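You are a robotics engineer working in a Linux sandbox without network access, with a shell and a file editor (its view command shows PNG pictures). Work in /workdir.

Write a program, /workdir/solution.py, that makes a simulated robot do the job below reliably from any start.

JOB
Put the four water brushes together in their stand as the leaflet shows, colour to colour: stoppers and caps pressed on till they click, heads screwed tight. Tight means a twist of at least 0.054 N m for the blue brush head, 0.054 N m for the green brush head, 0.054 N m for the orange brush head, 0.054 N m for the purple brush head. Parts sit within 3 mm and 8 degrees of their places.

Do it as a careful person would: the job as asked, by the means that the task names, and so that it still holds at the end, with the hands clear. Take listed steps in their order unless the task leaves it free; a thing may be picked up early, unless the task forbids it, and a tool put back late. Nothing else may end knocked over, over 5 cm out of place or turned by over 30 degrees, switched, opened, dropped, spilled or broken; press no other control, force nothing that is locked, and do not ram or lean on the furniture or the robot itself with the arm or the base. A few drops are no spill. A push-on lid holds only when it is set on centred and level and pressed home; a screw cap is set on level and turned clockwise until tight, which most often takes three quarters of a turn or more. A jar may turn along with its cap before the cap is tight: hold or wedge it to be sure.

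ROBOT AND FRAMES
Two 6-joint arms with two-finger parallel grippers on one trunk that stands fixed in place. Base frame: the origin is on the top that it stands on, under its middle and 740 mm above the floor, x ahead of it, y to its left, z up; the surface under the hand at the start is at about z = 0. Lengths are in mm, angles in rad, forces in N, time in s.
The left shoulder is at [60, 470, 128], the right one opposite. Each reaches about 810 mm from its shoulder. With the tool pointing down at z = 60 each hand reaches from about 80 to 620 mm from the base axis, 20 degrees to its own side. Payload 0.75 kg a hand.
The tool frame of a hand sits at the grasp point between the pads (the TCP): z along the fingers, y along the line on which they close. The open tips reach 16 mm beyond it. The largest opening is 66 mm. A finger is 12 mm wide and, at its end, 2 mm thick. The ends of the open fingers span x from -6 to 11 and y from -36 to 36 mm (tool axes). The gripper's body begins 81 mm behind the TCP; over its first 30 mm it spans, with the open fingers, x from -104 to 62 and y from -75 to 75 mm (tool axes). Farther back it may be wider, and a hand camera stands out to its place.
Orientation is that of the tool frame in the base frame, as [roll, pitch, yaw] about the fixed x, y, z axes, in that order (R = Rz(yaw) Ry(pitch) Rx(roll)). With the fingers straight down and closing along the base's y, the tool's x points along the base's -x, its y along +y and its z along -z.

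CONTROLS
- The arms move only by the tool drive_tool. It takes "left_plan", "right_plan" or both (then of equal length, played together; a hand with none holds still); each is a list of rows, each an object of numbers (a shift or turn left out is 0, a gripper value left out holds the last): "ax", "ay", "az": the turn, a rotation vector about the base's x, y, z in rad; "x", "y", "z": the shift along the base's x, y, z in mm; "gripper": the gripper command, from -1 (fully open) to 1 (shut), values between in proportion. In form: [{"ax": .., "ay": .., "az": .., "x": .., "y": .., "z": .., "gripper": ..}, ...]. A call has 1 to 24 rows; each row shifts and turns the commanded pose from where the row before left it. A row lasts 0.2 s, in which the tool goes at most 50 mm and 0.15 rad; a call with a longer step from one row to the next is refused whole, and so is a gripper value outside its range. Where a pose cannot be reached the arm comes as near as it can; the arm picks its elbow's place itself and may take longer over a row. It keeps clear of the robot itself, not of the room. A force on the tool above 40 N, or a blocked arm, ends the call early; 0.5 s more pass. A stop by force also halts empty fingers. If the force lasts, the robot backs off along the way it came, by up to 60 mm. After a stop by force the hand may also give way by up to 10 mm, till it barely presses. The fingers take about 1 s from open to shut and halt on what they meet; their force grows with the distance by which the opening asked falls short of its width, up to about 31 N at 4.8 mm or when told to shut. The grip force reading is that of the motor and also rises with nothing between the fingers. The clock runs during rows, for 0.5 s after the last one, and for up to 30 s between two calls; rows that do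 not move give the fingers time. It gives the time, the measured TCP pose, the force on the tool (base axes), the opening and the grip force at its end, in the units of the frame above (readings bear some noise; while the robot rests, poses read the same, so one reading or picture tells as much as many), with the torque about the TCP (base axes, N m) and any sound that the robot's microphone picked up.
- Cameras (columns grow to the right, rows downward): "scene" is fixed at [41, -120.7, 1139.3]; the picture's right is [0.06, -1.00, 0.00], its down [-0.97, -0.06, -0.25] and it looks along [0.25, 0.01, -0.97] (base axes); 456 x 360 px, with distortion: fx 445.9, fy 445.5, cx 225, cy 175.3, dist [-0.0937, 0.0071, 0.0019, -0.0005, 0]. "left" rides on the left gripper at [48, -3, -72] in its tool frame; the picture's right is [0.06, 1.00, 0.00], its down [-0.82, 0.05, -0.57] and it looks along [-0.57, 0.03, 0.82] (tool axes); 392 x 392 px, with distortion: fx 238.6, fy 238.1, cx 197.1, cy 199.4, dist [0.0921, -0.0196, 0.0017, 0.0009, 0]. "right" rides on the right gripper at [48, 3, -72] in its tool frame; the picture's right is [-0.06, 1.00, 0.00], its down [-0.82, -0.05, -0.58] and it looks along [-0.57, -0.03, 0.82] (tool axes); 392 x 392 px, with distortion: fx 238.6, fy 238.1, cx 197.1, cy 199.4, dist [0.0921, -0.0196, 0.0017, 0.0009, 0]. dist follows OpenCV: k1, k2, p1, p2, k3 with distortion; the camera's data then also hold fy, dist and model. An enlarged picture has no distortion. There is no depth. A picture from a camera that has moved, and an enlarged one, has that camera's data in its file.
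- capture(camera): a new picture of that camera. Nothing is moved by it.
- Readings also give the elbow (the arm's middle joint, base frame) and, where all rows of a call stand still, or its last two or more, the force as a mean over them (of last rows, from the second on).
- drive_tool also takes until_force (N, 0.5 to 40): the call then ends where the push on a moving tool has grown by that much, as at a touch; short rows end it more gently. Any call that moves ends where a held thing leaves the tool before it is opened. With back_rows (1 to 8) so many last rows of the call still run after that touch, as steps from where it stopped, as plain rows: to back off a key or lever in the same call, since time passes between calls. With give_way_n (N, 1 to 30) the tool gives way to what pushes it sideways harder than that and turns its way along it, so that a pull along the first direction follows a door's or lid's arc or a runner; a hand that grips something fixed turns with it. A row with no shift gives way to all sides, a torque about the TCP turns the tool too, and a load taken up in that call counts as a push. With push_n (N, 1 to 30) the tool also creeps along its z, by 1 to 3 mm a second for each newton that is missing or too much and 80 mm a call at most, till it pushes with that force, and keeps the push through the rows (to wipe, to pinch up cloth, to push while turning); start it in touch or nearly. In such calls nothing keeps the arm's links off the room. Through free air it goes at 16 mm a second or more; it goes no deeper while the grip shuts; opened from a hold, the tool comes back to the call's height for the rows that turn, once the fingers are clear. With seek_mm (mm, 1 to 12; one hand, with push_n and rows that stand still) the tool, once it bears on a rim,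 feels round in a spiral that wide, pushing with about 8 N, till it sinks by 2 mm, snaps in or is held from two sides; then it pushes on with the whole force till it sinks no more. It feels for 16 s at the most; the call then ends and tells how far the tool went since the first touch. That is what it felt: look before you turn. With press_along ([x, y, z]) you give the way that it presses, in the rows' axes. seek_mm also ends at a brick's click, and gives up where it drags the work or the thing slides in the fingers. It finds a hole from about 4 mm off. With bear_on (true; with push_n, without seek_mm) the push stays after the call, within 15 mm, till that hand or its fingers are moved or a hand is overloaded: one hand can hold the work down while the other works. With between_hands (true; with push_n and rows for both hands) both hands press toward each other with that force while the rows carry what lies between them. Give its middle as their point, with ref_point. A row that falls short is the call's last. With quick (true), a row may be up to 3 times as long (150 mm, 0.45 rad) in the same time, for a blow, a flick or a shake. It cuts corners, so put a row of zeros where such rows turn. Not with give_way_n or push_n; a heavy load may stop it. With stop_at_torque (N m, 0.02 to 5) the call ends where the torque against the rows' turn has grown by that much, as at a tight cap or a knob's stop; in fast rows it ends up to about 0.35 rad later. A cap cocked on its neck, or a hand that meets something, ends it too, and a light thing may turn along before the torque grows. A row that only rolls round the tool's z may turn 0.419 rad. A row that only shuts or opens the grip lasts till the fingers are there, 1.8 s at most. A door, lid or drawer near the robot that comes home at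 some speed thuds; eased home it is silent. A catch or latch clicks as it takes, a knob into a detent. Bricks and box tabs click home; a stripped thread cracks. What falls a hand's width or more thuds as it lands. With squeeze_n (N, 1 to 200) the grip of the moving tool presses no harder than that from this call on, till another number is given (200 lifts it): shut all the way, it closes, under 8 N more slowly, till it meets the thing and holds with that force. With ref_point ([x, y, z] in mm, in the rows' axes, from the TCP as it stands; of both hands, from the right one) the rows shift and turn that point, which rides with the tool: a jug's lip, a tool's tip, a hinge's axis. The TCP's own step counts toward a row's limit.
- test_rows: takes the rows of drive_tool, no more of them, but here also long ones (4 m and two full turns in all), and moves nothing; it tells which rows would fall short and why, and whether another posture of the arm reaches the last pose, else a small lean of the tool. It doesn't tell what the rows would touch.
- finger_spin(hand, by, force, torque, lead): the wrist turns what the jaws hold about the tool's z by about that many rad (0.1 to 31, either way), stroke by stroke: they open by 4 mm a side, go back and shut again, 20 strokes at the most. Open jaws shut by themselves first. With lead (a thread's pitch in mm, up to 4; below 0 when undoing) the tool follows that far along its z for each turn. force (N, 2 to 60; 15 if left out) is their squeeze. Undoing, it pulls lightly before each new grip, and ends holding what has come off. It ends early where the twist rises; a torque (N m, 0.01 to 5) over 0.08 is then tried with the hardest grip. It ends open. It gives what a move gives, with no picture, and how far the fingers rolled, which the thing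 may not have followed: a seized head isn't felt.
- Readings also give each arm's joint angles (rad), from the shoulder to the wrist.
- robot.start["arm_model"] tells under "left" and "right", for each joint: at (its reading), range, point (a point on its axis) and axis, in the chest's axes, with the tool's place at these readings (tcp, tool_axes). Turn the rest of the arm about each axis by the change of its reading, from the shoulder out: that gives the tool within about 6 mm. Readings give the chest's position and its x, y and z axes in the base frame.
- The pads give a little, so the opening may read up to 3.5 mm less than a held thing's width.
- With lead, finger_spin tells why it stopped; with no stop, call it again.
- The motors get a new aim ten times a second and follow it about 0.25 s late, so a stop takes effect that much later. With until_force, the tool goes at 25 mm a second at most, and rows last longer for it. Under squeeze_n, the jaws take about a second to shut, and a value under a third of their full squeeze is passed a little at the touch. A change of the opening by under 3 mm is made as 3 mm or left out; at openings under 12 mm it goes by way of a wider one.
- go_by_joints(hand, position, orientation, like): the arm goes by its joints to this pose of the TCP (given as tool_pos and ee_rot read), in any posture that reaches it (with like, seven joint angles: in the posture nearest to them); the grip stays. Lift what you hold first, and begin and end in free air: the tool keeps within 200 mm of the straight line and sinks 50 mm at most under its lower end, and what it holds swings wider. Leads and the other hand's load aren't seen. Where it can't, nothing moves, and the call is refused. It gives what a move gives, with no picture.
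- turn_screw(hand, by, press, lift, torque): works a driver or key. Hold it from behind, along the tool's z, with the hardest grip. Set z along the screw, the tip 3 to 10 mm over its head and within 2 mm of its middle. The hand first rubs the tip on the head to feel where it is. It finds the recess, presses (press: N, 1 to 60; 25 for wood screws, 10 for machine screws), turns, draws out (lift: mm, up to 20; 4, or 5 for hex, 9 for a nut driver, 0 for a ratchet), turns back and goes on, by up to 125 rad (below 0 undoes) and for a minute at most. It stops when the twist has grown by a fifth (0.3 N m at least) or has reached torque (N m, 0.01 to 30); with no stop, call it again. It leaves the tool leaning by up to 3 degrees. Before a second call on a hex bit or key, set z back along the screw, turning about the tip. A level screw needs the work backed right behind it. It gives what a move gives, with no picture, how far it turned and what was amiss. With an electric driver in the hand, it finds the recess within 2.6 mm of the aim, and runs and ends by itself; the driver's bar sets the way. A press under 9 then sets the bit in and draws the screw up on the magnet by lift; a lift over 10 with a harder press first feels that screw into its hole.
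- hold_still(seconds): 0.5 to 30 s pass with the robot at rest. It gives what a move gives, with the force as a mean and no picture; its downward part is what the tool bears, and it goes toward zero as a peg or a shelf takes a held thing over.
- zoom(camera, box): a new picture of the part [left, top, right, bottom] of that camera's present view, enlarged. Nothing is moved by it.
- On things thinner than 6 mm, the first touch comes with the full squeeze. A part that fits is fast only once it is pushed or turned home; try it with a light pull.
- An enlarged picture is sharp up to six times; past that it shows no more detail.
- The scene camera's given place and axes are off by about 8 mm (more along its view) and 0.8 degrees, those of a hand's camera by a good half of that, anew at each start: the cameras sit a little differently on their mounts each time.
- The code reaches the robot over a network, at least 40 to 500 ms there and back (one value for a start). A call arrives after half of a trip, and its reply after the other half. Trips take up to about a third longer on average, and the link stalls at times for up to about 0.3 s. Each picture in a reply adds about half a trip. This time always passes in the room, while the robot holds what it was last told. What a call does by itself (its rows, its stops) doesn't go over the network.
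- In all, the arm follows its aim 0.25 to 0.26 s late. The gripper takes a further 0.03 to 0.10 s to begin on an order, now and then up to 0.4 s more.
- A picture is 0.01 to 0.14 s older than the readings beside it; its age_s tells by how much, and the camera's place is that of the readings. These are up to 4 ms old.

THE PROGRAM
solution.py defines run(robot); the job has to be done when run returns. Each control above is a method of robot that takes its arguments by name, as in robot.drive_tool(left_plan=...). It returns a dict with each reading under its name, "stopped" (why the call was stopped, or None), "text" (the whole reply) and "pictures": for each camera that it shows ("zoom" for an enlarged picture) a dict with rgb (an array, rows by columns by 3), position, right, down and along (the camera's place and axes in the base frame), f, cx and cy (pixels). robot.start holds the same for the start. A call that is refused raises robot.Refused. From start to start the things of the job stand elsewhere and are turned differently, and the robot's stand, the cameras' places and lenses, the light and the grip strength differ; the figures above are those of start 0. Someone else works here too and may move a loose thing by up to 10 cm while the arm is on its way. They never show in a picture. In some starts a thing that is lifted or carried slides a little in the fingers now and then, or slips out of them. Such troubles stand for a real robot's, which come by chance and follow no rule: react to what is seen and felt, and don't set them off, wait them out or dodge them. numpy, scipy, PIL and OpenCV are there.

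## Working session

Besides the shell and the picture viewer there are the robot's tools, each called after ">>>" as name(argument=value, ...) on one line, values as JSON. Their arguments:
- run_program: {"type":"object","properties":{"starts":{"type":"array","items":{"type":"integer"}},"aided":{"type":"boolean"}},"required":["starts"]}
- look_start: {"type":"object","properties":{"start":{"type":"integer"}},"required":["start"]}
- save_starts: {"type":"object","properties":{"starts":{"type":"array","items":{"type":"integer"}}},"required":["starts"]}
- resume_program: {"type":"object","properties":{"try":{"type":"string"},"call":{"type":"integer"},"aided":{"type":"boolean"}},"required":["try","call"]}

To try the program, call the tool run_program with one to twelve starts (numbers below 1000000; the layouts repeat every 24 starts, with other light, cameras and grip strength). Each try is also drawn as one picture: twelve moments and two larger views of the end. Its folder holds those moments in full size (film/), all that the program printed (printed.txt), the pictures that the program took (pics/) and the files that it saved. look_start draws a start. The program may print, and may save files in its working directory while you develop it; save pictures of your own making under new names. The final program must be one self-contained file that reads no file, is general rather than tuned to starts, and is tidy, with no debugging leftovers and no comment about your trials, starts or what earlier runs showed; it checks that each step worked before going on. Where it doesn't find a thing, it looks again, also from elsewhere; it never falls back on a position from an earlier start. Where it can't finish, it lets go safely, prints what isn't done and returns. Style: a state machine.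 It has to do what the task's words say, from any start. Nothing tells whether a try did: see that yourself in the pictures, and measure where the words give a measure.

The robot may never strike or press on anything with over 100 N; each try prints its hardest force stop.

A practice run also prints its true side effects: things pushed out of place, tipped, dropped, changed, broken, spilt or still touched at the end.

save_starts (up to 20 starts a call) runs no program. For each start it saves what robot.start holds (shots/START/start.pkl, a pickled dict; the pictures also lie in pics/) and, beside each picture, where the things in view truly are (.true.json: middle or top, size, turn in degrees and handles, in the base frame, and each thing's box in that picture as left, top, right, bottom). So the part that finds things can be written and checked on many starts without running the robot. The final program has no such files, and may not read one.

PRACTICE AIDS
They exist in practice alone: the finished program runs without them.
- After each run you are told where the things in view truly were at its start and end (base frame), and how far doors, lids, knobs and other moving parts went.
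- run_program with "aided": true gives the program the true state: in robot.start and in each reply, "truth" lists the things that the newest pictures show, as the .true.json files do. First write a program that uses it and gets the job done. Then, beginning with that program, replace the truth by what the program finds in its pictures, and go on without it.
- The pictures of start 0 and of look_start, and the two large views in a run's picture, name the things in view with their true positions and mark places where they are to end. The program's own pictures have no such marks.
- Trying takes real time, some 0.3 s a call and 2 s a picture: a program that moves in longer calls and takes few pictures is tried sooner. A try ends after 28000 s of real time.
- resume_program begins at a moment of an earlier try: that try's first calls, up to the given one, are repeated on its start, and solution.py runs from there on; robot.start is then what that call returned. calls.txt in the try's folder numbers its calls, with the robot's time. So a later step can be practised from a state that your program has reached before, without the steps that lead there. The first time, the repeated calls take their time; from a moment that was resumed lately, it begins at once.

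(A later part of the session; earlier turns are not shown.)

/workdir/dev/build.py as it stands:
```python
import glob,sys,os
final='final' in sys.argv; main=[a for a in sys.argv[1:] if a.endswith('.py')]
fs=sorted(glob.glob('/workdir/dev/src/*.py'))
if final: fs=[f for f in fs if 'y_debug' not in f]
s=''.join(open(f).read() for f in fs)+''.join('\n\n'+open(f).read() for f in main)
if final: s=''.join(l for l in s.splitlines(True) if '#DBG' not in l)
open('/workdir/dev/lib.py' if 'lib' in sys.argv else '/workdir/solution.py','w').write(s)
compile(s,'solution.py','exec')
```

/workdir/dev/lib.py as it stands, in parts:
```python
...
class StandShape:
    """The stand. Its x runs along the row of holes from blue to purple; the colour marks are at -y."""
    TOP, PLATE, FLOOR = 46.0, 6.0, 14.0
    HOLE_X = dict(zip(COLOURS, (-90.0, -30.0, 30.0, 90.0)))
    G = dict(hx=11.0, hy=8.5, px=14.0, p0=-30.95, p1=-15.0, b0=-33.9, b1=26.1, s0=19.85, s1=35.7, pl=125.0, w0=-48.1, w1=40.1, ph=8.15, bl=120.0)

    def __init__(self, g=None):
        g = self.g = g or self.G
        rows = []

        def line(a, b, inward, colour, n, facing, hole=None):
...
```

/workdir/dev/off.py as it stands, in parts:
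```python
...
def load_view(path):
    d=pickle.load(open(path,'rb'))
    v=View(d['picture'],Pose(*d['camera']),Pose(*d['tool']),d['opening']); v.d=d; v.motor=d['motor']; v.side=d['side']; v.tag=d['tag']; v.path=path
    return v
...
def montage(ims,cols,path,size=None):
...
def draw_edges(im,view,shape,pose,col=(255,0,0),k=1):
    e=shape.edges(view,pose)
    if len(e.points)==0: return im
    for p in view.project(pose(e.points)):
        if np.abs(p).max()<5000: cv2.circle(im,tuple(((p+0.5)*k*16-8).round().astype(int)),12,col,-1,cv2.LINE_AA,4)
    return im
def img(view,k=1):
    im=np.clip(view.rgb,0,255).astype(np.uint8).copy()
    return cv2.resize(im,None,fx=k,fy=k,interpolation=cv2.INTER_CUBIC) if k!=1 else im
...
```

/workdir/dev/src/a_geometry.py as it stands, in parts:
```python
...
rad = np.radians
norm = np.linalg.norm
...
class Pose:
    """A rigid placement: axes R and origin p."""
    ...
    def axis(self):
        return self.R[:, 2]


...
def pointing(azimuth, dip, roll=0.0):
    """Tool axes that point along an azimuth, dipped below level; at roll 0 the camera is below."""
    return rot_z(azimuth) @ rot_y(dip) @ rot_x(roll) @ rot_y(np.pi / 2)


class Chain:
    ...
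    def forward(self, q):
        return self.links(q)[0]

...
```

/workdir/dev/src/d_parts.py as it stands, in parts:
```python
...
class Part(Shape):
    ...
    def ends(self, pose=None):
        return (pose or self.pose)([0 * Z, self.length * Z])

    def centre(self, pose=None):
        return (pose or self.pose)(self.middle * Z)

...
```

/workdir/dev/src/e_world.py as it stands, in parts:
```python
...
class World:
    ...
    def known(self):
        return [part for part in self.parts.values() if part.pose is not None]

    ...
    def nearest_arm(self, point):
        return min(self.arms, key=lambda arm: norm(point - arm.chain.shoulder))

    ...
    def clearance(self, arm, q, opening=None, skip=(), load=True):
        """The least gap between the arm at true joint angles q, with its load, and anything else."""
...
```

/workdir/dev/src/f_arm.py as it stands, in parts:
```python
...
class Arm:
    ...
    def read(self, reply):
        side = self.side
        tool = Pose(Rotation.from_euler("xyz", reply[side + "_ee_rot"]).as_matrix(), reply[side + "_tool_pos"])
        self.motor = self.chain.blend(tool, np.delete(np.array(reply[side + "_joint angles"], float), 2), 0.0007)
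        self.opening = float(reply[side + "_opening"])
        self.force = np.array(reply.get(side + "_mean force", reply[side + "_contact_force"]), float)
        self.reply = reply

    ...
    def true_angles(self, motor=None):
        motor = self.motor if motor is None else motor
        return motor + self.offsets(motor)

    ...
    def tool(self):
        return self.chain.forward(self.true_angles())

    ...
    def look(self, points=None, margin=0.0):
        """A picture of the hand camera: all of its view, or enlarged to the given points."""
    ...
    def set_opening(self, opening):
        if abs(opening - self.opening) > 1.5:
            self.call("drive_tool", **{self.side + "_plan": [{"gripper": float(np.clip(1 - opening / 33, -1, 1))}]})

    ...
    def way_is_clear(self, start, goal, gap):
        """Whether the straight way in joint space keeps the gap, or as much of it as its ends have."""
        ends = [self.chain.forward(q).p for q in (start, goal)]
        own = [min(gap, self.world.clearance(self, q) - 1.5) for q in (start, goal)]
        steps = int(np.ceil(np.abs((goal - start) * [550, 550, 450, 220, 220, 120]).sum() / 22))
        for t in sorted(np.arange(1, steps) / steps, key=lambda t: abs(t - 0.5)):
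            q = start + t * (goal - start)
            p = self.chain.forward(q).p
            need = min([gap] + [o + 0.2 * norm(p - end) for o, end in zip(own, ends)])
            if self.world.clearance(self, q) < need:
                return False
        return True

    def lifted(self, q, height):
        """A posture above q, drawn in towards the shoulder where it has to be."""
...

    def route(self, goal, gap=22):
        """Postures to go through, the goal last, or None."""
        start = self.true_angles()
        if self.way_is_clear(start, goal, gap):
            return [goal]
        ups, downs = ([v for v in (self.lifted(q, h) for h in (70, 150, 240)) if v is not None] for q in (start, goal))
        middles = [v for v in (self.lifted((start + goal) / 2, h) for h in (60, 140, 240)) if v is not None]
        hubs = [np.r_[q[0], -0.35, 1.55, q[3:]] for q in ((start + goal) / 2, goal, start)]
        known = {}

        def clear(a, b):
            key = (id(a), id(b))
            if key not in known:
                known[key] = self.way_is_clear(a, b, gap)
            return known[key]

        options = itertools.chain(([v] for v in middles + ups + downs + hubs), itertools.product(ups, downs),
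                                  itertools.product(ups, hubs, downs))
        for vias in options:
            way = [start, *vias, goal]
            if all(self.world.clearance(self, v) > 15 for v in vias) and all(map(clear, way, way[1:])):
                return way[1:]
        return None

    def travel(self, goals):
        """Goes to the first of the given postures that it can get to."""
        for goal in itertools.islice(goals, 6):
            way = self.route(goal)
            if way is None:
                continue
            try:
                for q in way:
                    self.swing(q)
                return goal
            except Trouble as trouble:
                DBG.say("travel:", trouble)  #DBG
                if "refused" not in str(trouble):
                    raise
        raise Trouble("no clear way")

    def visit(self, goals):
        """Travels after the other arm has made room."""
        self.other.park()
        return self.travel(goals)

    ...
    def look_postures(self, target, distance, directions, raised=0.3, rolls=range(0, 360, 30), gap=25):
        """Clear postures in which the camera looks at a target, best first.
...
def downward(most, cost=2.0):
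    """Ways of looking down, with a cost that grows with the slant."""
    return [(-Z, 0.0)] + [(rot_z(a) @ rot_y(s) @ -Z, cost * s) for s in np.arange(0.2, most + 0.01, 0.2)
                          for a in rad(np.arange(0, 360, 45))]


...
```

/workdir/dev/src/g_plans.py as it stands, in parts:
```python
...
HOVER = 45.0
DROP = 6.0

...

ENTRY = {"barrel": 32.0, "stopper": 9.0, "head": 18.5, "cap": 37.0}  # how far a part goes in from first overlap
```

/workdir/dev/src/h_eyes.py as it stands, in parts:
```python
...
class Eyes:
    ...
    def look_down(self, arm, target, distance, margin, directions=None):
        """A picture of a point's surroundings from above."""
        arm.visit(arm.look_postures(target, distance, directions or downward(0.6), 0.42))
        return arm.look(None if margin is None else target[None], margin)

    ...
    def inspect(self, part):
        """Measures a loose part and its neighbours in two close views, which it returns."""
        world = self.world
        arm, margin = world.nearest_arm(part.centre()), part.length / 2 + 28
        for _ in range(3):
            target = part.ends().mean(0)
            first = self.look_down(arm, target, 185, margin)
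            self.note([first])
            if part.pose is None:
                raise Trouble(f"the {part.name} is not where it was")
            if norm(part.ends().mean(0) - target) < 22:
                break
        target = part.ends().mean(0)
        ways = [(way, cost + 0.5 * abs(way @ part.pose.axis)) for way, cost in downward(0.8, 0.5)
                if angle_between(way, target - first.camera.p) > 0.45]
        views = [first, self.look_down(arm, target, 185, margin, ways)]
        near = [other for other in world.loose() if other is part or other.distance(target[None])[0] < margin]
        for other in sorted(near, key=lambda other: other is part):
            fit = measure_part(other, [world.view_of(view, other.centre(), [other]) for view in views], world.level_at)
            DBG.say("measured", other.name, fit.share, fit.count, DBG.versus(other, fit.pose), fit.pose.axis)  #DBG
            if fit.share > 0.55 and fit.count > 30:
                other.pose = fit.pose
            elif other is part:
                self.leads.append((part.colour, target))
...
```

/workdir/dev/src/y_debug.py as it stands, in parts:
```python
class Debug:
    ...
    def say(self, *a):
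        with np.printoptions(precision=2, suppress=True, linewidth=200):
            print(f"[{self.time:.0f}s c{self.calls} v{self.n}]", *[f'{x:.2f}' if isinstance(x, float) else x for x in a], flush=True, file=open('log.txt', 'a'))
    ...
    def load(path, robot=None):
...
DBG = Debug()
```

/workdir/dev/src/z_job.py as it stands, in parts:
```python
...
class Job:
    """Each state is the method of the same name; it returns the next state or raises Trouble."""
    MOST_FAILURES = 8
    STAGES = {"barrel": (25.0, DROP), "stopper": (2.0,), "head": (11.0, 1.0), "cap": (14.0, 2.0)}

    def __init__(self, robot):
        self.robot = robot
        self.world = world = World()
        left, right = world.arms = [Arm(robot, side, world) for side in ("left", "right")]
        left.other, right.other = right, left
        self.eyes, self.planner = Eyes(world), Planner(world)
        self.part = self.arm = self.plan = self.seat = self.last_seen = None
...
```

```bash
cd /workdir/dev && python3 build.py lib && cat >> off.py <<'EOF'
def ck(run, pat):
    import lib
    f=sorted(glob.glob(f'/workdir/runs/{run}*/ck/{pat}*'))[-1]
    class R:
        class Refused(Exception): pass
    job,state=lib.DBG.load(f,R()); return job
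def rundir(run): return os.path.basename(sorted(glob.glob(f'/workdir/runs/{run}*'))[0])
def V(run,n):
    v=load_view(f'/workdir/runs/{rundir(run)}/v/{n:04d}.pkl'); return v
def show(run,ns,cols=4,size=392,path='/workdir/my/m.png'):
    ims=[]
    for n in ns:
        v=V(run,n); im=img(v); cv2.putText(im,f'{n} {v.side[0]} {v.tag}',(3,14),0,0.45,(255,255,255),1); ims.append(im)
    montage(ims,min(cols,len(ims)),path,size)
EOF
cat > sh.py <<'EOF'
from off import *
ns=[]
for a in sys.argv[2:]:
    if '-' in a: x,y=a.split('-'); ns+=range(int(x),int(y)+1)
    else: ns.append(int(a))
show(sys.argv[1],ns,4 if len(ns)>6 or len(ns)==4 else 3,392 if len(ns)<=8 else 300)
EOF
python3 sh.py 013_start0 35-41
python3 - <<'EOF'
from off import *
job=ck('013_start0','0143'); w=job.world; a=w.arms[0]; q=a.true_angles()
print(w.clearance(a,q), w.clearance(a,q,skip=['stand']), w.clearance(a,q,skip=['stand',*w.known()]), w.clearance(a,q,skip=['stand','arms',*w.known()]), a.tool().p)
EOF
```

```text
18.017015904438978 18.017015904438978 76.64392423244492 76.64392423244492 [224.37100584  70.66601928  99.26100847]
```

View /workdir/my/m.png

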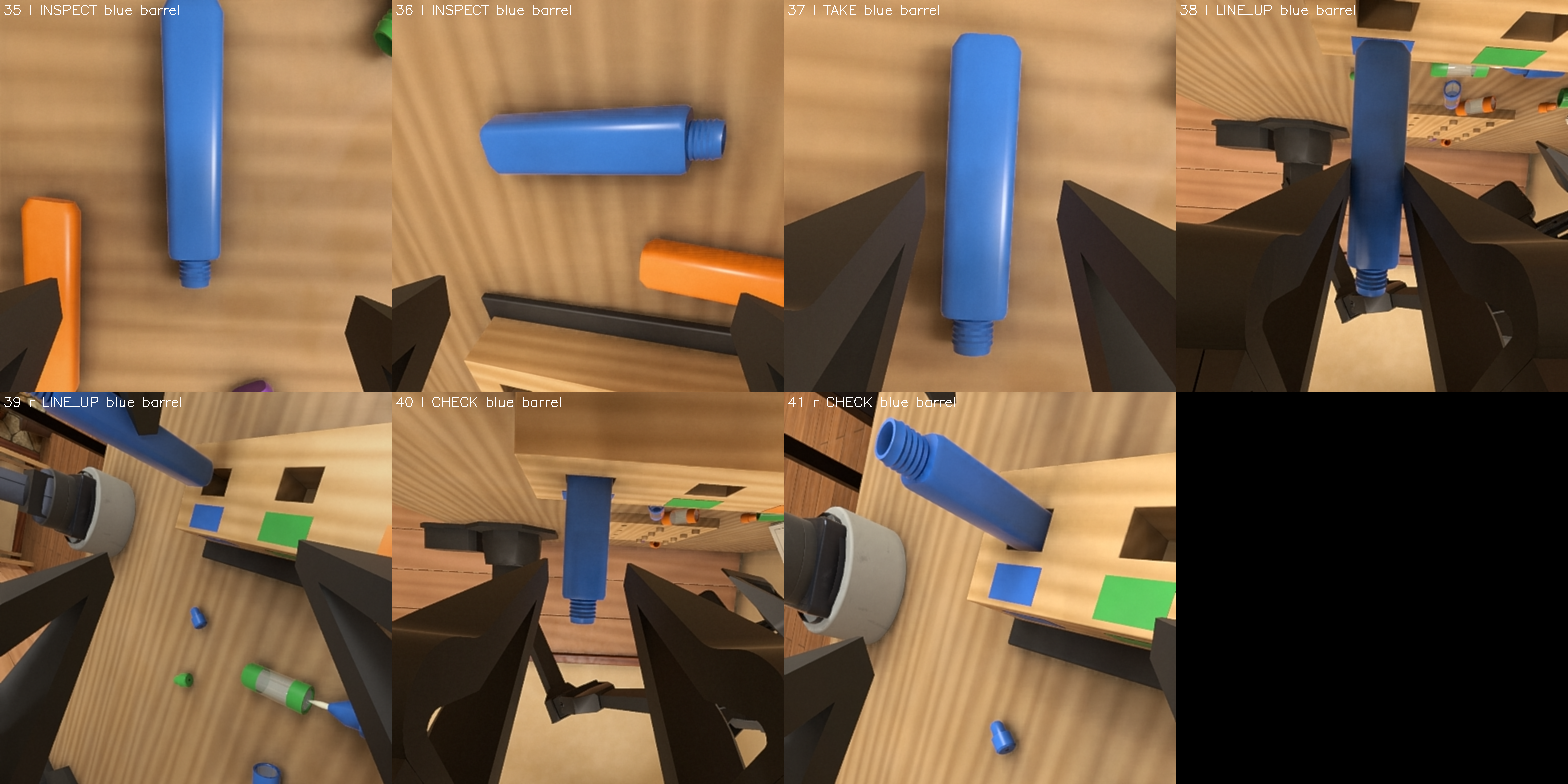

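```bash
cd /workdir/dev && python3 - <<'EOF'
from off import *
np.set_printoptions(precision=2,suppress=True,linewidth=200)
job=ck('013_start0','0143'); w=job.world; a=w.arms[0]; q=a.true_angles(); print(q)
p=w.parts['barrel','green']
gs=list(itertools.islice(a.look_postures(p.ends().mean(0),185,downward(0.6),0.42),3)); print(gs)
for h in (70,150,240):
    v=a.lifted(q,h); print(h,v, v is not None and a.way_is_clear(q,v,22))
    if v is not None:
        for t in np.linspace(0,1,8): u=q+t*(v-q); print('  ',a.chain.forward(u).p, round(w.clearance(a,u),1))
EOF
```

```text
[ 0.93  0.08  2.35  1.95  0.62 -2.38]
[array([ 1.11, -0.5 ,  2.45, -0.13,  1.03, -2.55]), array([ 0.95, -0.45,  2.4 ,  0.04,  1.05, -2.26]), array([ 0.99, -0.3 ,  2.26,  0.  ,  1.19, -2.21])]
70 [ 0.93 -0.09  2.26  1.55  0.57 -1.9 ] False
   [224.37  70.67  99.26] 18.0
   [223.7   69.65 109.28] 16.7
   [223.25  68.99 119.26] 17.8
   [223.02  68.69 129.22] 20.7
   [223.02  68.72 139.17] 24.9
   [223.24  69.07 149.15] 31.1
   [223.69  69.72 159.17] 39.3
   [224.37  70.67 169.26] 110.0
150 [ 0.93 -0.22  2.09  1.13  0.64 -1.4 ] False
   [224.37  70.67  99.26] 18.0
   [222.4   65.59 121.5 ] 15.4
   [220.85  62.43 143.29] 21.5
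   [219.91  61.03 164.69] 105.2
   [219.71  61.25 185.81] 126.3
   [220.36  62.98 206.81] 147.3
   [221.92  66.13 227.89] 168.4
   [224.37  70.67 249.26] 179.3
240 [ 0.93 -0.26  1.83  0.84  0.81 -1.01] False
   [224.37  70.67  99.26] 18.0
   [222.2   57.51 136.62] 14.8
   [219.57  49.49 172.78] 113.1
   [217.35  46.1  207.53] 146.6
   [216.3   46.83 241.01] 171.3
   [216.98  51.28 273.67] 176.8
   [219.68  59.23 306.17] 183.3
   [224.37  70.67 339.26] 191.1
```

```bash
cd /workdir/dev && cat > ed.py <<'EOF'
def sub(path, old, new, n=1):
    path='/workdir/dev/src/'+[f for f in __import__('os').listdir('/workdir/dev/src') if f.startswith(path)][0]
    s=open(path).read(); assert s.count(old)>=1, (path, old); open(path,'w').write(s.replace(old,new,n))
EOF
python3 - <<'EOF'
from ed import *
sub('f_','own = [min(gap, self.world.clearance(self, q) - 1.5) for q in (start, goal)]','own = [self.world.clearance(self, q) for q in (start, goal)]')
sub('f_','need = min([gap] + [o + 0.2 * norm(p - end) for o, end in zip(own, ends)])','need = min([gap] + [0.65 * o - 1 + 0.08 * norm(p - end) for o, end in zip(own, ends)])')
sub('f_','way = self.route(goal)\n','way = self.route(goal, 22) or self.route(goal, 12)\n')
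sub('f_','def route(self, goal, gap=22):','def route(self, goal, gap):')
sub('h_','''        arm, margin = world.nearest_arm(part.centre()), part.length / 2 + 28
''','''        arm, margin, distance = world.nearest_arm(part.centre()), part.length / 2 + 28, 155 + 0.8 * part.length
''')
sub('h_','first = self.look_down(arm, target, 185, margin)','first = self.look_down(arm, target, distance, margin)')
sub('h_','self.look_down(arm, target, 185, margin, ways)','self.look_down(arm, target, distance, margin, ways)')
sub('c_','46.0, 6.0, 14.0','46.0, 6.0, 16.0')
sub('g_','"barrel": 32.0','"barrel": 30.0')
sub('z_','(25.0, DROP)','(23.0, DROP)')
sub('g_','DROP = 6.0','DROP = 4.0')
EOF
cat > m_stop.py <<'EOF'
STOP = lambda job, state: job.part is not None and job.part.kind == 'head' or job.setbacks > 3
EOF
python3 build.py m_stop.py && echo ok
```

```text
ok
```

>>> run_program(starts=[0], aided=true)

```text
start 0: the program ran to its end; ended at 401 s after 258 calls; force stops 0; side effects: none; picture: runs/014_start0/film.png
truly, at the start (base frame, mm): brush stand middle [312.0, 25.0, 23.0], turned -1.0 degrees; blue brush barrel middle [282.0, 168.0, 8.0], turned -90.0 degrees; green brush barrel middle [208.0, 265.0, 8.0], turned -130.0 degrees; orange brush barrel middle [345.0, 106.0, 8.0], turned -97.0 degrees; purple brush barrel middle [426.0, 211.0, 8.0], turned -68.0 degrees; blue stopper middle [200.0, -68.0, 6.0], turned 142.0 degrees; blue brush head middle [338.0, -76.0, 10.0], turned -114.0 degrees; blue brush cap middle [307.0, -162.0, 9.0], turned 107.0 degrees; green stopper middle [202.0, -127.0, 6.0], turned -152.0 degrees; green brush head middle [448.0, -136.0, 10.0], turned -72.0 degrees; green brush cap middle [288.0, -86.0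, 9.0], turned -83.0 degrees; orange stopper middle [437.0, -189.0, 6.0], turned 47.0 degrees; orange brush head middle [397.0, -500.0, 8.0], turned -40.0 degrees; orange brush cap middle [348.0, -195.0, 9.0], turned -43.0 degrees; purple stopper middle [362.0, -472.0, 6.0], turned -12.0 degrees; purple brush head middle [246.0, -458.0, 8.0], turned -108.0 degrees
truly, at the end (base frame, mm): brush stand middle [312.0, 25.0, 23.0], turned -1.0 degrees; blue brush barrel middle [222.0, 91.0, 32.0], turned 177.0 degrees; green brush barrel middle [281.0, 30.0, 65.0], turned 179.0 degrees; orange brush barrel middle [338.0, 84.0, 8.0], turned 88.0 degrees; purple brush barrel middle [426.0, 211.0, 8.0], turned -68.0 degrees; blue stopper middle [200.0, -68.0, 6.0], turned 142.0 degrees; blue brush head middle [338.0, -76.0, 10.0], turned -114.0 degrees; blue brush cap middle [307.0, -162.0, 9.0], turned 107.0 degrees; green stopper middle [202.0, -127.0, 6.0], turned -152.0 degrees; green brush head middle [448.0, -136.0, 10.0], turned -72.0 degrees; green brush cap middle [288.0, -86.0, 9.0], turned -83.0 degrees; orange stopper middle [437.0, -189.0, 6.0], turned 47.0 degrees; orange brush head middle [397.0, -500.0, 8.0], turned -40.0 degrees; orange brush cap middle [348.0, -195.0, 9.0], turned -43.0 degrees; purple stopper middle [362.0, -472.0, 6.0], turned -12.0 degrees; purple brush head middle [246.0, -458.0, 8.0], turned -108.0 degrees
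```

```bash
cd /workdir/runs/014_start0 && cut -c1-230 log.txt | tail -n +7 | head -150
```

```text
[160s c110 v34] == INSPECT blue barrel (real 107 cpu 14)
[173s c114 v35] noted ['blue barrel'] unknown [] leads 9
[177s c117 v36] measured green barrel 0.97 33 [2.41 0.6  2.11] [ 0.77 -0.64  0.  ]
[177s c117 v36] measured orange barrel 0.76 84 [1.14 0.93 1.57] [ 0.99 -0.12 -0.04]
[177s c117 v36] measured blue barrel 0.83 243 [1.65 0.63 2.67] [1. 0. 0.]
[177s c117 v36] height 2.97
[177s c117 v36] plan left 1 30.00 50 30.00 0.03 0.54 [ 2.5   0.   11.19] [0.74 0.52 1.64 0.34 1.39 0.62]
[177s c117 v36] == TAKE blue barrel (real 116 cpu 14)
[183s c121 v37] aimed blue barrel 0.89 136 [ 0.68 -0.68  0.25] [0.   0.02 3.01]
[190s c124 v37] shut 20.00 30.90 [-0.03  0.51 -0.1 ] [-0.07  0.25  3.68]
[193s c126 v37] == LINE_UP blue barrel (real 126 cpu 15)
[204s c133 v39] grip 0.58 98 [-0.14  3.11  0.45  3.77  0.04 -0.24] at [ 1.52 -0.12 11.02]
[204s c133 v39] stand 0.95 122 [-0.22  0.34  0.96 -0.03  0.05 -0.1 ]
[204s c133 v39] miss [ 0.79 -2.09 -7.95] 3.87
[207s c136 v41] grip 0.55 91 [-0.26  0.8   0.04  0.95  0.33 -0.19] at [ 1.86 -0.08 11.23]
[207s c136 v41] stand 0.94 120 [-0.12  0.19  1.13 -0.03  0.03 -0.1 ]
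[207s c136 v41] miss [ 0.35 -1.03 -5.87] 0.82
[214s c140 v41] settled [ 0.36 -0.29  0.38] 4
[214s c140 v41] == INSERT blue barrel (real 147 cpu 15)
[216s c141 v41] stage 23.00 [ 1.72 -2.62 29.73] [0.1 1.  8.8]  20.00
[219s c142 v41] stage 4.00 [  2.76 -11.2   29.65] [-3.2  5.2 19.8]  20.00
[219s c142 v41] == RELEASE blue barrel (real 152 cpu 15)
[224s c145 v41] == CHECK blue barrel (real 156 cpu 15)
[224s c147 v43] seating blue barrel 0.06 11 [ 0.22  0.2   4.57 -0.99  0.37 -0.  ]
[224s c147 v43] TROUBLE: the blue barrel is not in its place
[224s c147 v43] == RECOVER blue barrel (real 158 cpu 15)
[224s c147 v43] == CHOOSE blue barrel (real 158 cpu 15)
[224s c147 v43] == FIND blue barrel (real 158 cpu 15)
[233s c151 v44] noted ['blue stopper'] unknown ['blue barrel'] leads 10
[236s c154 v45] noted [] unknown ['blue barrel'] leads 11
[244s c158 v46] noted ['green stopper', 'blue stopper'] unknown ['blue barrel'] leads 9
[307s c205 v61] noted 16 unknown [] leads 14
[307s c205 v61] == INSPECT blue barrel (real 210 cpu 21)
[318s c209 v62] noted [] unknown [] leads 15
[322s c212 v63] measured orange barrel 0.86 78 [ 2.09  1.84 -1.85] [ 0.99 -0.1  -0.07]
[322s c212 v63] measured blue barrel 0.27 77 [  3.38  -5.11 -21.06] [0.01 0.98 0.19]
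[322s c212 v63] TROUBLE: the blue barrel does not look right
[322s c212 v63] == RECOVER blue barrel (real 218 cpu 21)
[322s c212 v63] == CHOOSE blue barrel (real 218 cpu 21)
[322s c212 v63] == INSPECT green barrel (real 218 cpu 21)
[326s c215 v64] noted ['green barrel'] unknown ['blue barrel'] leads 16
[330s c218 v65] measured green barrel 0.89 264 [2.55 0.39 3.57] [ 0.76 -0.64 -0.01]
[330s c218 v65] height 3.58
[330s c218 v65] plan left 1 30.00 50 30.00 0.01 0.34 [ 2.5   0.   11.33] [0.88 0.31 2.03 0.06 1.34 0.16]
[330s c218 v65] == TAKE green barrel (real 223 cpu 22)
[334s c221 v66] aimed green barrel 0.76 116 [ 0.01 -0.28  0.1 ] [-0.    0.01  3.57]
[341s c224 v66] shut 20.00 31.50 [-0.08 -0.4   0.34] [-1.17  0.3   3.78]
[344s c226 v66] == LINE_UP green barrel (real 234 cpu 22)
[356s c233 v68] grip 0.70 123 [-0.25 -1.23 -1.12  0.99  0.25  0.12] at [ 2.02 -0.03 13.08]
[356s c233 v68] stand 0.94 197 [-0.2  -0.05  0.29 -0.01  0.06 -0.07]
[356s c233 v68] miss [ 0.63  1.93 -5.99] 0.79
[358s c234 v68] settled [-0.16 -0.34 -0.69] 1
[358s c234 v68] == INSERT green barrel (real 250 cpu 22)
[360s c235 v68] stage 23.00 [ 0.31 -0.09 24.97] [0.6 1.9 6.2]  20.00
[362s c236 v68] stage 4.00 [0.38 0.16 4.67] [ 0.5 -1.1  4.2]  20.00
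[362s c236 v68] == RELEASE green barrel (real 256 cpu 22)
[368s c239 v68] == CHECK green barrel (real 263 cpu 22)
[368s c241 v70] seating green barrel 0.81 130 [-0.5   0.69  0.76  0.58 -0.01  1.48]
[368s c241 v70] truth [2.34 0.98 0.26]
[368s c241 v70] == CHOOSE green barrel (real 264 cpu 22)
[368s c241 v70] == INSPECT orange barrel (real 264 cpu 22)
[378s c246 v71] noted ['orange barrel'] unknown ['blue barrel'] leads 16
[382s c249 v72] measured orange barrel 0.71 205 [2.28 0.1  1.63] [ 0.99 -0.12 -0.01]
[382s c249 v72] height 1.02
[382s c249 v72] plan left 1 2.00 50 30.00 2.17 3.15 [ 2.5   0.   10.76] [ 0.92  0.6   1.4  -0.05  1.26  0.82]
[382s c249 v72] == TAKE orange barrel (real 274 cpu 23)
[388s c252 v73] aimed orange barrel 0.66 102 [-0.8   0.66  1.07] [-0.01 -0.01  1.  ]
[395s c255 v73] shut 20.40 31.30 [ 0.77 -0.97 -0.33] [-1.99  3.3   2.88]
[399s c257 v73]    reply drive_tool left ['stopped in row 5 (left hand): the held thing left the tool; the commanded pose is now the measured one'] stopped in row 5 (left hand): the held thing left the tool; the commanded pose is 
[399s c257 v73] TROUBLE: a move was stopped (stopped in row 5 (left hand): the held thing left the tool; the commanded pose is now the measured one)
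[399s c257 v73] == RECOVER orange barrel (real 287 cpu 23)
[399s c257 v73] == LAY_ASIDE orange barrel (real 287 cpu 23)
[401s c258 v73] TROUBLE: the orange barrel slipped out
[401s c258 v73] == RECOVER orange barrel (real 289 cpu 24)
[401s c258 v73] == CHOOSE orange barrel (real 289 cpu 24)
```

```bash
cd /workdir/dev && python3 sh.py 014_start0 38-43 67 68 71-73; cut -c1-230 ../runs/014_start0/log.txt | tail -3
```

```text
[401s c258 v73] TROUBLE: the orange barrel slipped out
[401s c258 v73] == RECOVER orange barrel (real 289 cpu 24)
[401s c258 v73] == CHOOSE orange barrel (real 289 cpu 24)
```

View /workdir/my/m.png

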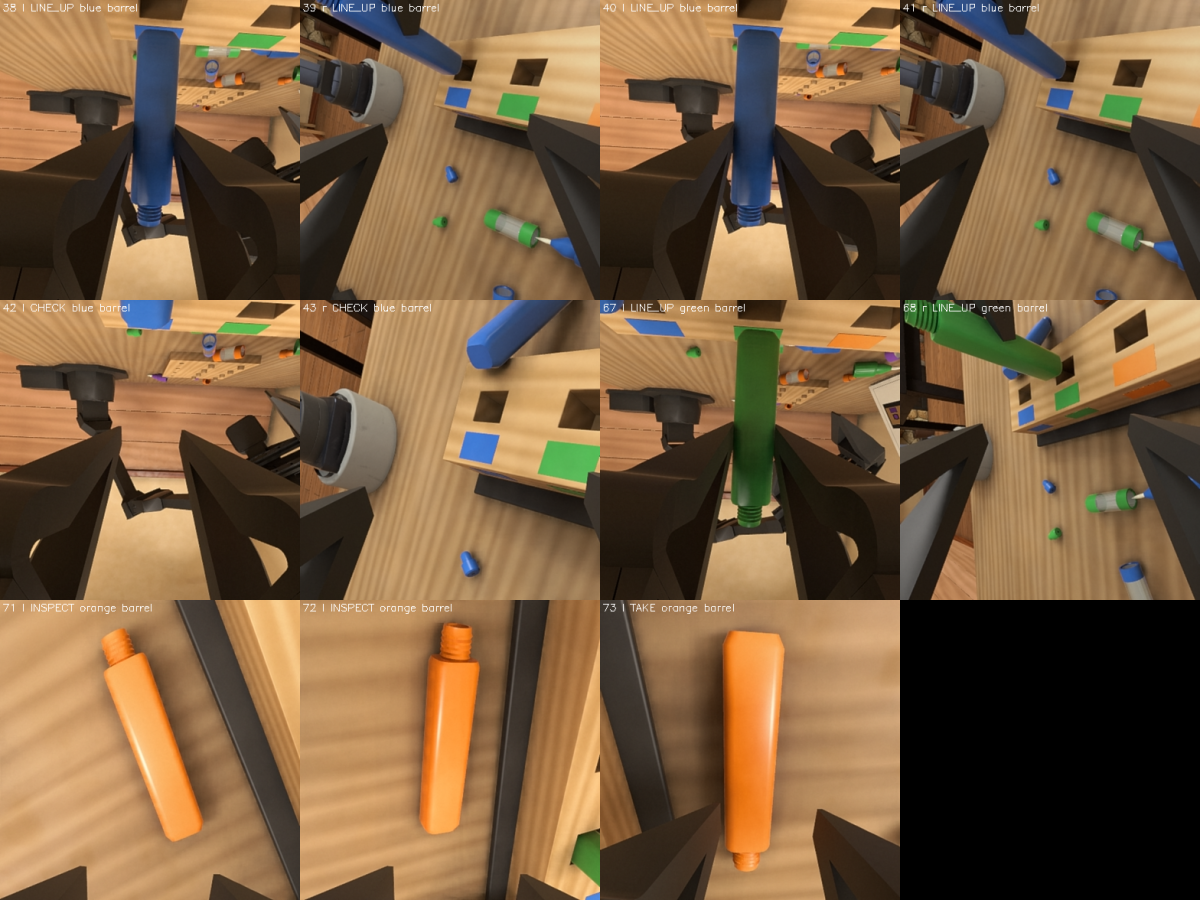

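```bash
cd /workdir/dev && python3 build.py lib && cat ba2.py; python3 - <<'EOF'
from off import *
job=ck('014_start0','0140'); w=job.world; p=job.part
ims=[]
for n in (40,41):
    v=V('014_start0',n); 
    pose=Pose(*V('014_start0',40).d['tool'])*p.grip
    im=img(v,3); draw_edges(im,v,p,pose,(255,255,0),3); ims.append(im[:750,200:900])
montage(ims,2,'/workdir/my/m.png')
EOF
```

```text
from off import *
g=dict(StandShape.G); keys=[k for k in g if k not in('pl','bl')]
views=[]
for r in RUNS:
    cal=pickle.load(open(f'/workdir/runs/{r}/cal.pkl','rb')); st=Pose(*cal['stand'])
    for v in run_views(r,'cal'):
        f=fit_stand(v,StandShape(),st)
        if f: v.pose=f.pose; v.run=r; views.append(v)
print(len(views))
for it in range(4):
    sh=StandShape(g); shs=[StandShape({**g,k:g[k]+0.01}) for k in keys]
    H=np.zeros((len(keys),)*2); b=np.zeros(len(keys)); res=[]
    for v in views:
        f=fit_pose(sh,[v],v.pose,(30,30,30,.1,.1,.1),(2.5,1.5,1)); v.pose=pose=f.pose
        to_eye=unit(pose.local(v.camera.p)-sh.all.points)
        keep=((to_eye*sh.facing).sum(1)>0.15)&(v.camera.local(pose(sh.all.points))[:,2]>25)&v.sees(pose(sh.all.points)[None])[0]
        e=sh.all.only(keep); px,n=e.in_view(v,pose); sc=v.scale(pose.p)
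        found,good=find_edges(v,px,n,e.colours,max(2,2.5*sc))
        Jp=np.array([((v.project(pose.nudged(s)(e.points))-px)*n).sum(1)/s.sum() for s in np.diag([.01]*3+[1e-4]*3)]).T
        Jg=np.array([((v.project(pose(s.all.points[keep]))-px)*n).sum(1)/0.01 for s in shs]).T
        w=good/(1+(found/1.0)**2)
        A=Jp.T@(Jp*w[:,None]); B=Jp.T@(Jg*w[:,None]); Ai=np.linalg.inv(A+1e-6*np.eye(6))
        H+=Jg.T@(Jg*w[:,None])-B.T@Ai@B; b+=Jg.T@(w*found)-B.T@Ai@(Jp.T@(w*found))
        res+=list(found[good])
    d=np.linalg.solve(H+0.5*np.eye(len(keys)),b)
    for k,x in zip(keys,d): g[k]+=x
    print(np.median(np.abs(res)),{k:round(g[k],2) for k in keys})
print(np.round(np.sqrt(np.diag(np.linalg.inv(H+1e-3*np.eye(len(keys)))))*0.3,2))
ims=[draw_edges(img(v,2),v,StandShape(g),v.pose,k=2) for v in [views[i] for i in (3,4,9,23,28,37)]]
montage(ims,3,'/workdir/my/m.png',620)
```

View /workdir/my/m.png

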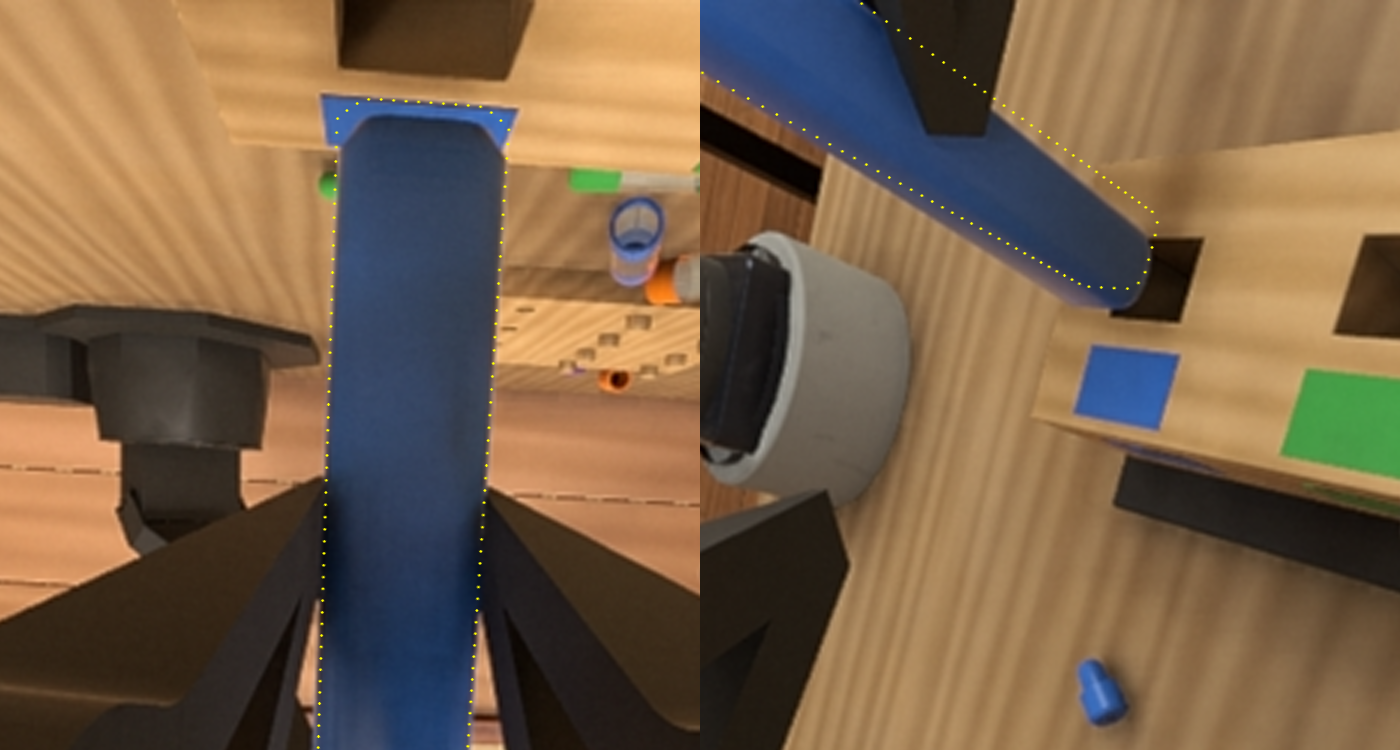

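```bash
cd /workdir/dev && ls ../runs/014_start0/ck | sed -n 18,32p | tr '\n' ' '; cat > m_geo.py <<'EOF'
RESUME = '/workdir/runs/014_start0/ck/0241_CHOOSE.pkl'
def MAIN(job, state):
    w = job.world; part = w.parts['barrel', 'green']; DBG.tag = 'geo'
    for arm in w.arms[::-1]:
        arm.set_opening(66)
        radial = np.arctan2(*(part.pose.p - arm.chain.shoulder)[1::-1])
        for az, dip in ((0, 15), (35, 20), (-35, 20), (65, 30), (-65, 30), (0, 88)):
            t = part.pose(70 * Z)
            try: arm.visit(arm.look_postures(t, 170, [(pointing(radial + rad(az + d), rad(dip))[:, 2], abs(d) / 10) for d in (0, 10, -10)], 0.2))
            except Trouble as e: DBG.say(az, dip, e); continue
            arm.look(part.pose([30 * Z, 98 * Z]), 8); arm.look(part.pose([90 * Z]), 16)
    part = w.parts['barrel', 'purple']; arm = w.arms[0]; DBG.tag = 'geo2'
    for az, dip in ((0, 35), (30, 35), (-30, 35), (90, 45), (-90, 45), (0, 88)):
        t = part.pose(5 * Z); yaw = np.arctan2(*part.pose.axis[1::-1])
        try: arm.visit(arm.look_postures(t, 180, [(pointing(yaw + rad(az + d), rad(dip + e))[:, 2], abs(d) / 10 + e / 5) for d in (0, 10, -10) for e in (0, 10, 20)], 0.2, gap=12))
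        except Trouble as e: DBG.say(az, dip, e); continue
        arm.look(part.ends(), 10); arm.look(t[None], 18)
EOF
python3 build.py m_geo.py
```

```text
0226_LINE_UP.pkl 0234_INSERT.pkl 0236_RELEASE.pkl 0239_CHECK.pkl 0241_CHOOSE.pkl 0241_INSPECT.pkl 0249_TAKE.pkl 0257_LAY_ASIDE.pkl 0257_RECOVER.pkl 0258_CHOOSE.pkl 0258_RECOVER.pkl 
```

>>> resume_program(try="014_start0", call=241)

```text
start 0: the program ran to its end; ended at 491 s after 85 calls; force stops 0; side effects: none; picture: runs/015_start0/film.png
truly, at the start (base frame, mm): brush stand middle [312.0, 25.0, 23.0], turned -1.0 degrees; blue brush barrel middle [282.0, 168.0, 8.0], turned -90.0 degrees; green brush barrel middle [208.0, 265.0, 8.0], turned -130.0 degrees; orange brush barrel middle [345.0, 106.0, 8.0], turned -97.0 degrees; purple brush barrel middle [426.0, 211.0, 8.0], turned -68.0 degrees; blue stopper middle [200.0, -68.0, 6.0], turned 142.0 degrees; blue brush head middle [338.0, -76.0, 10.0], turned -114.0 degrees; blue brush cap middle [307.0, -162.0, 9.0], turned 107.0 degrees; green stopper middle [202.0, -127.0, 6.0], turned -152.0 degrees; green brush head middle [448.0, -136.0, 10.0], turned -72.0 degrees; green brush cap middle [288.0, -86.0, 9.0], turned -83.0 degrees; orange stopper middle [437.0, -189.0, 6.0], turned 47.0 degrees; orange brush head middle [397.0, -500.0, 8.0], turned -40.0 degrees; orange brush cap middle [348.0, -195.0, 9.0], turned -43.0 degrees; purple stopper middle [362.0, -472.0, 6.0], turned -12.0 degrees; purple brush head middle [246.0, -458.0, 8.0], turned -108.0 degrees
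truly, at the end (base frame, mm): brush stand middle [312.0, 25.0, 23.0], turned -1.0 degrees; blue brush barrel middle [222.0, 91.0, 32.0], turned 177.0 degrees; green brush barrel middle [281.0, 30.0, 65.0], turned 179.0 degrees; orange brush barrel middle [345.0, 106.0, 8.0], turned -97.0 degrees; purple brush barrel middle [426.0, 211.0, 8.0], turned -68.0 degrees; blue stopper middle [200.0, -68.0, 6.0], turned 142.0 degrees; blue brush head middle [338.0, -76.0, 10.0], turned -114.0 degrees; blue brush cap middle [307.0, -162.0, 9.0], turned 107.0 degrees; green stopper middle [202.0, -127.0, 6.0], turned -152.0 degrees; green brush head middle [448.0, -136.0, 10.0], turned -72.0 degrees; green brush cap middle [288.0, -86.0, 9.0], turned -83.0 degrees; orange stopper middle [437.0, -189.0, 6.0], turned 47.0 degrees; orange brush head middle [397.0, -500.0, 8.0], turned -40.0 degrees; orange brush cap middle [348.0, -195.0, 9.0], turned -43.0 degrees; purple stopper middle [362.0, -472.0, 6.0], turned -12.0 degrees; purple brush head middle [246.0, -458.0, 8.0], turned -108.0 degrees
```

```bash
cd /workdir/dev && cat ../runs/015_start0/log.txt | cut -c1-200; ls ../runs/015_start0/v | tr '\n' ' '; python3 sh.py 015_start0 71 72 74 76 82 95 96 98 100 102 103 104
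```

```text
0071.pkl 0072.pkl 0073.pkl 0074.pkl 0075.pkl 0076.pkl 0077.pkl 0078.pkl 0079.pkl 0080.pkl 0081.pkl 0082.pkl 0083.pkl 0084.pkl 0085.pkl 0086.pkl 0087.pkl 0088.pkl 0089.pkl 0090.pkl 0091.pkl 0092.pkl 0093.pkl 0094.pkl 0095.pkl 0096.pkl 0097.pkl 0098.pkl 0099.pkl 0100.pkl 0101.pkl 0102.pkl 0103.pkl 0104.pkl 0105.pkl 0106.pkl cat: ../runs/015_start0/log.txt: No such file or directory
```

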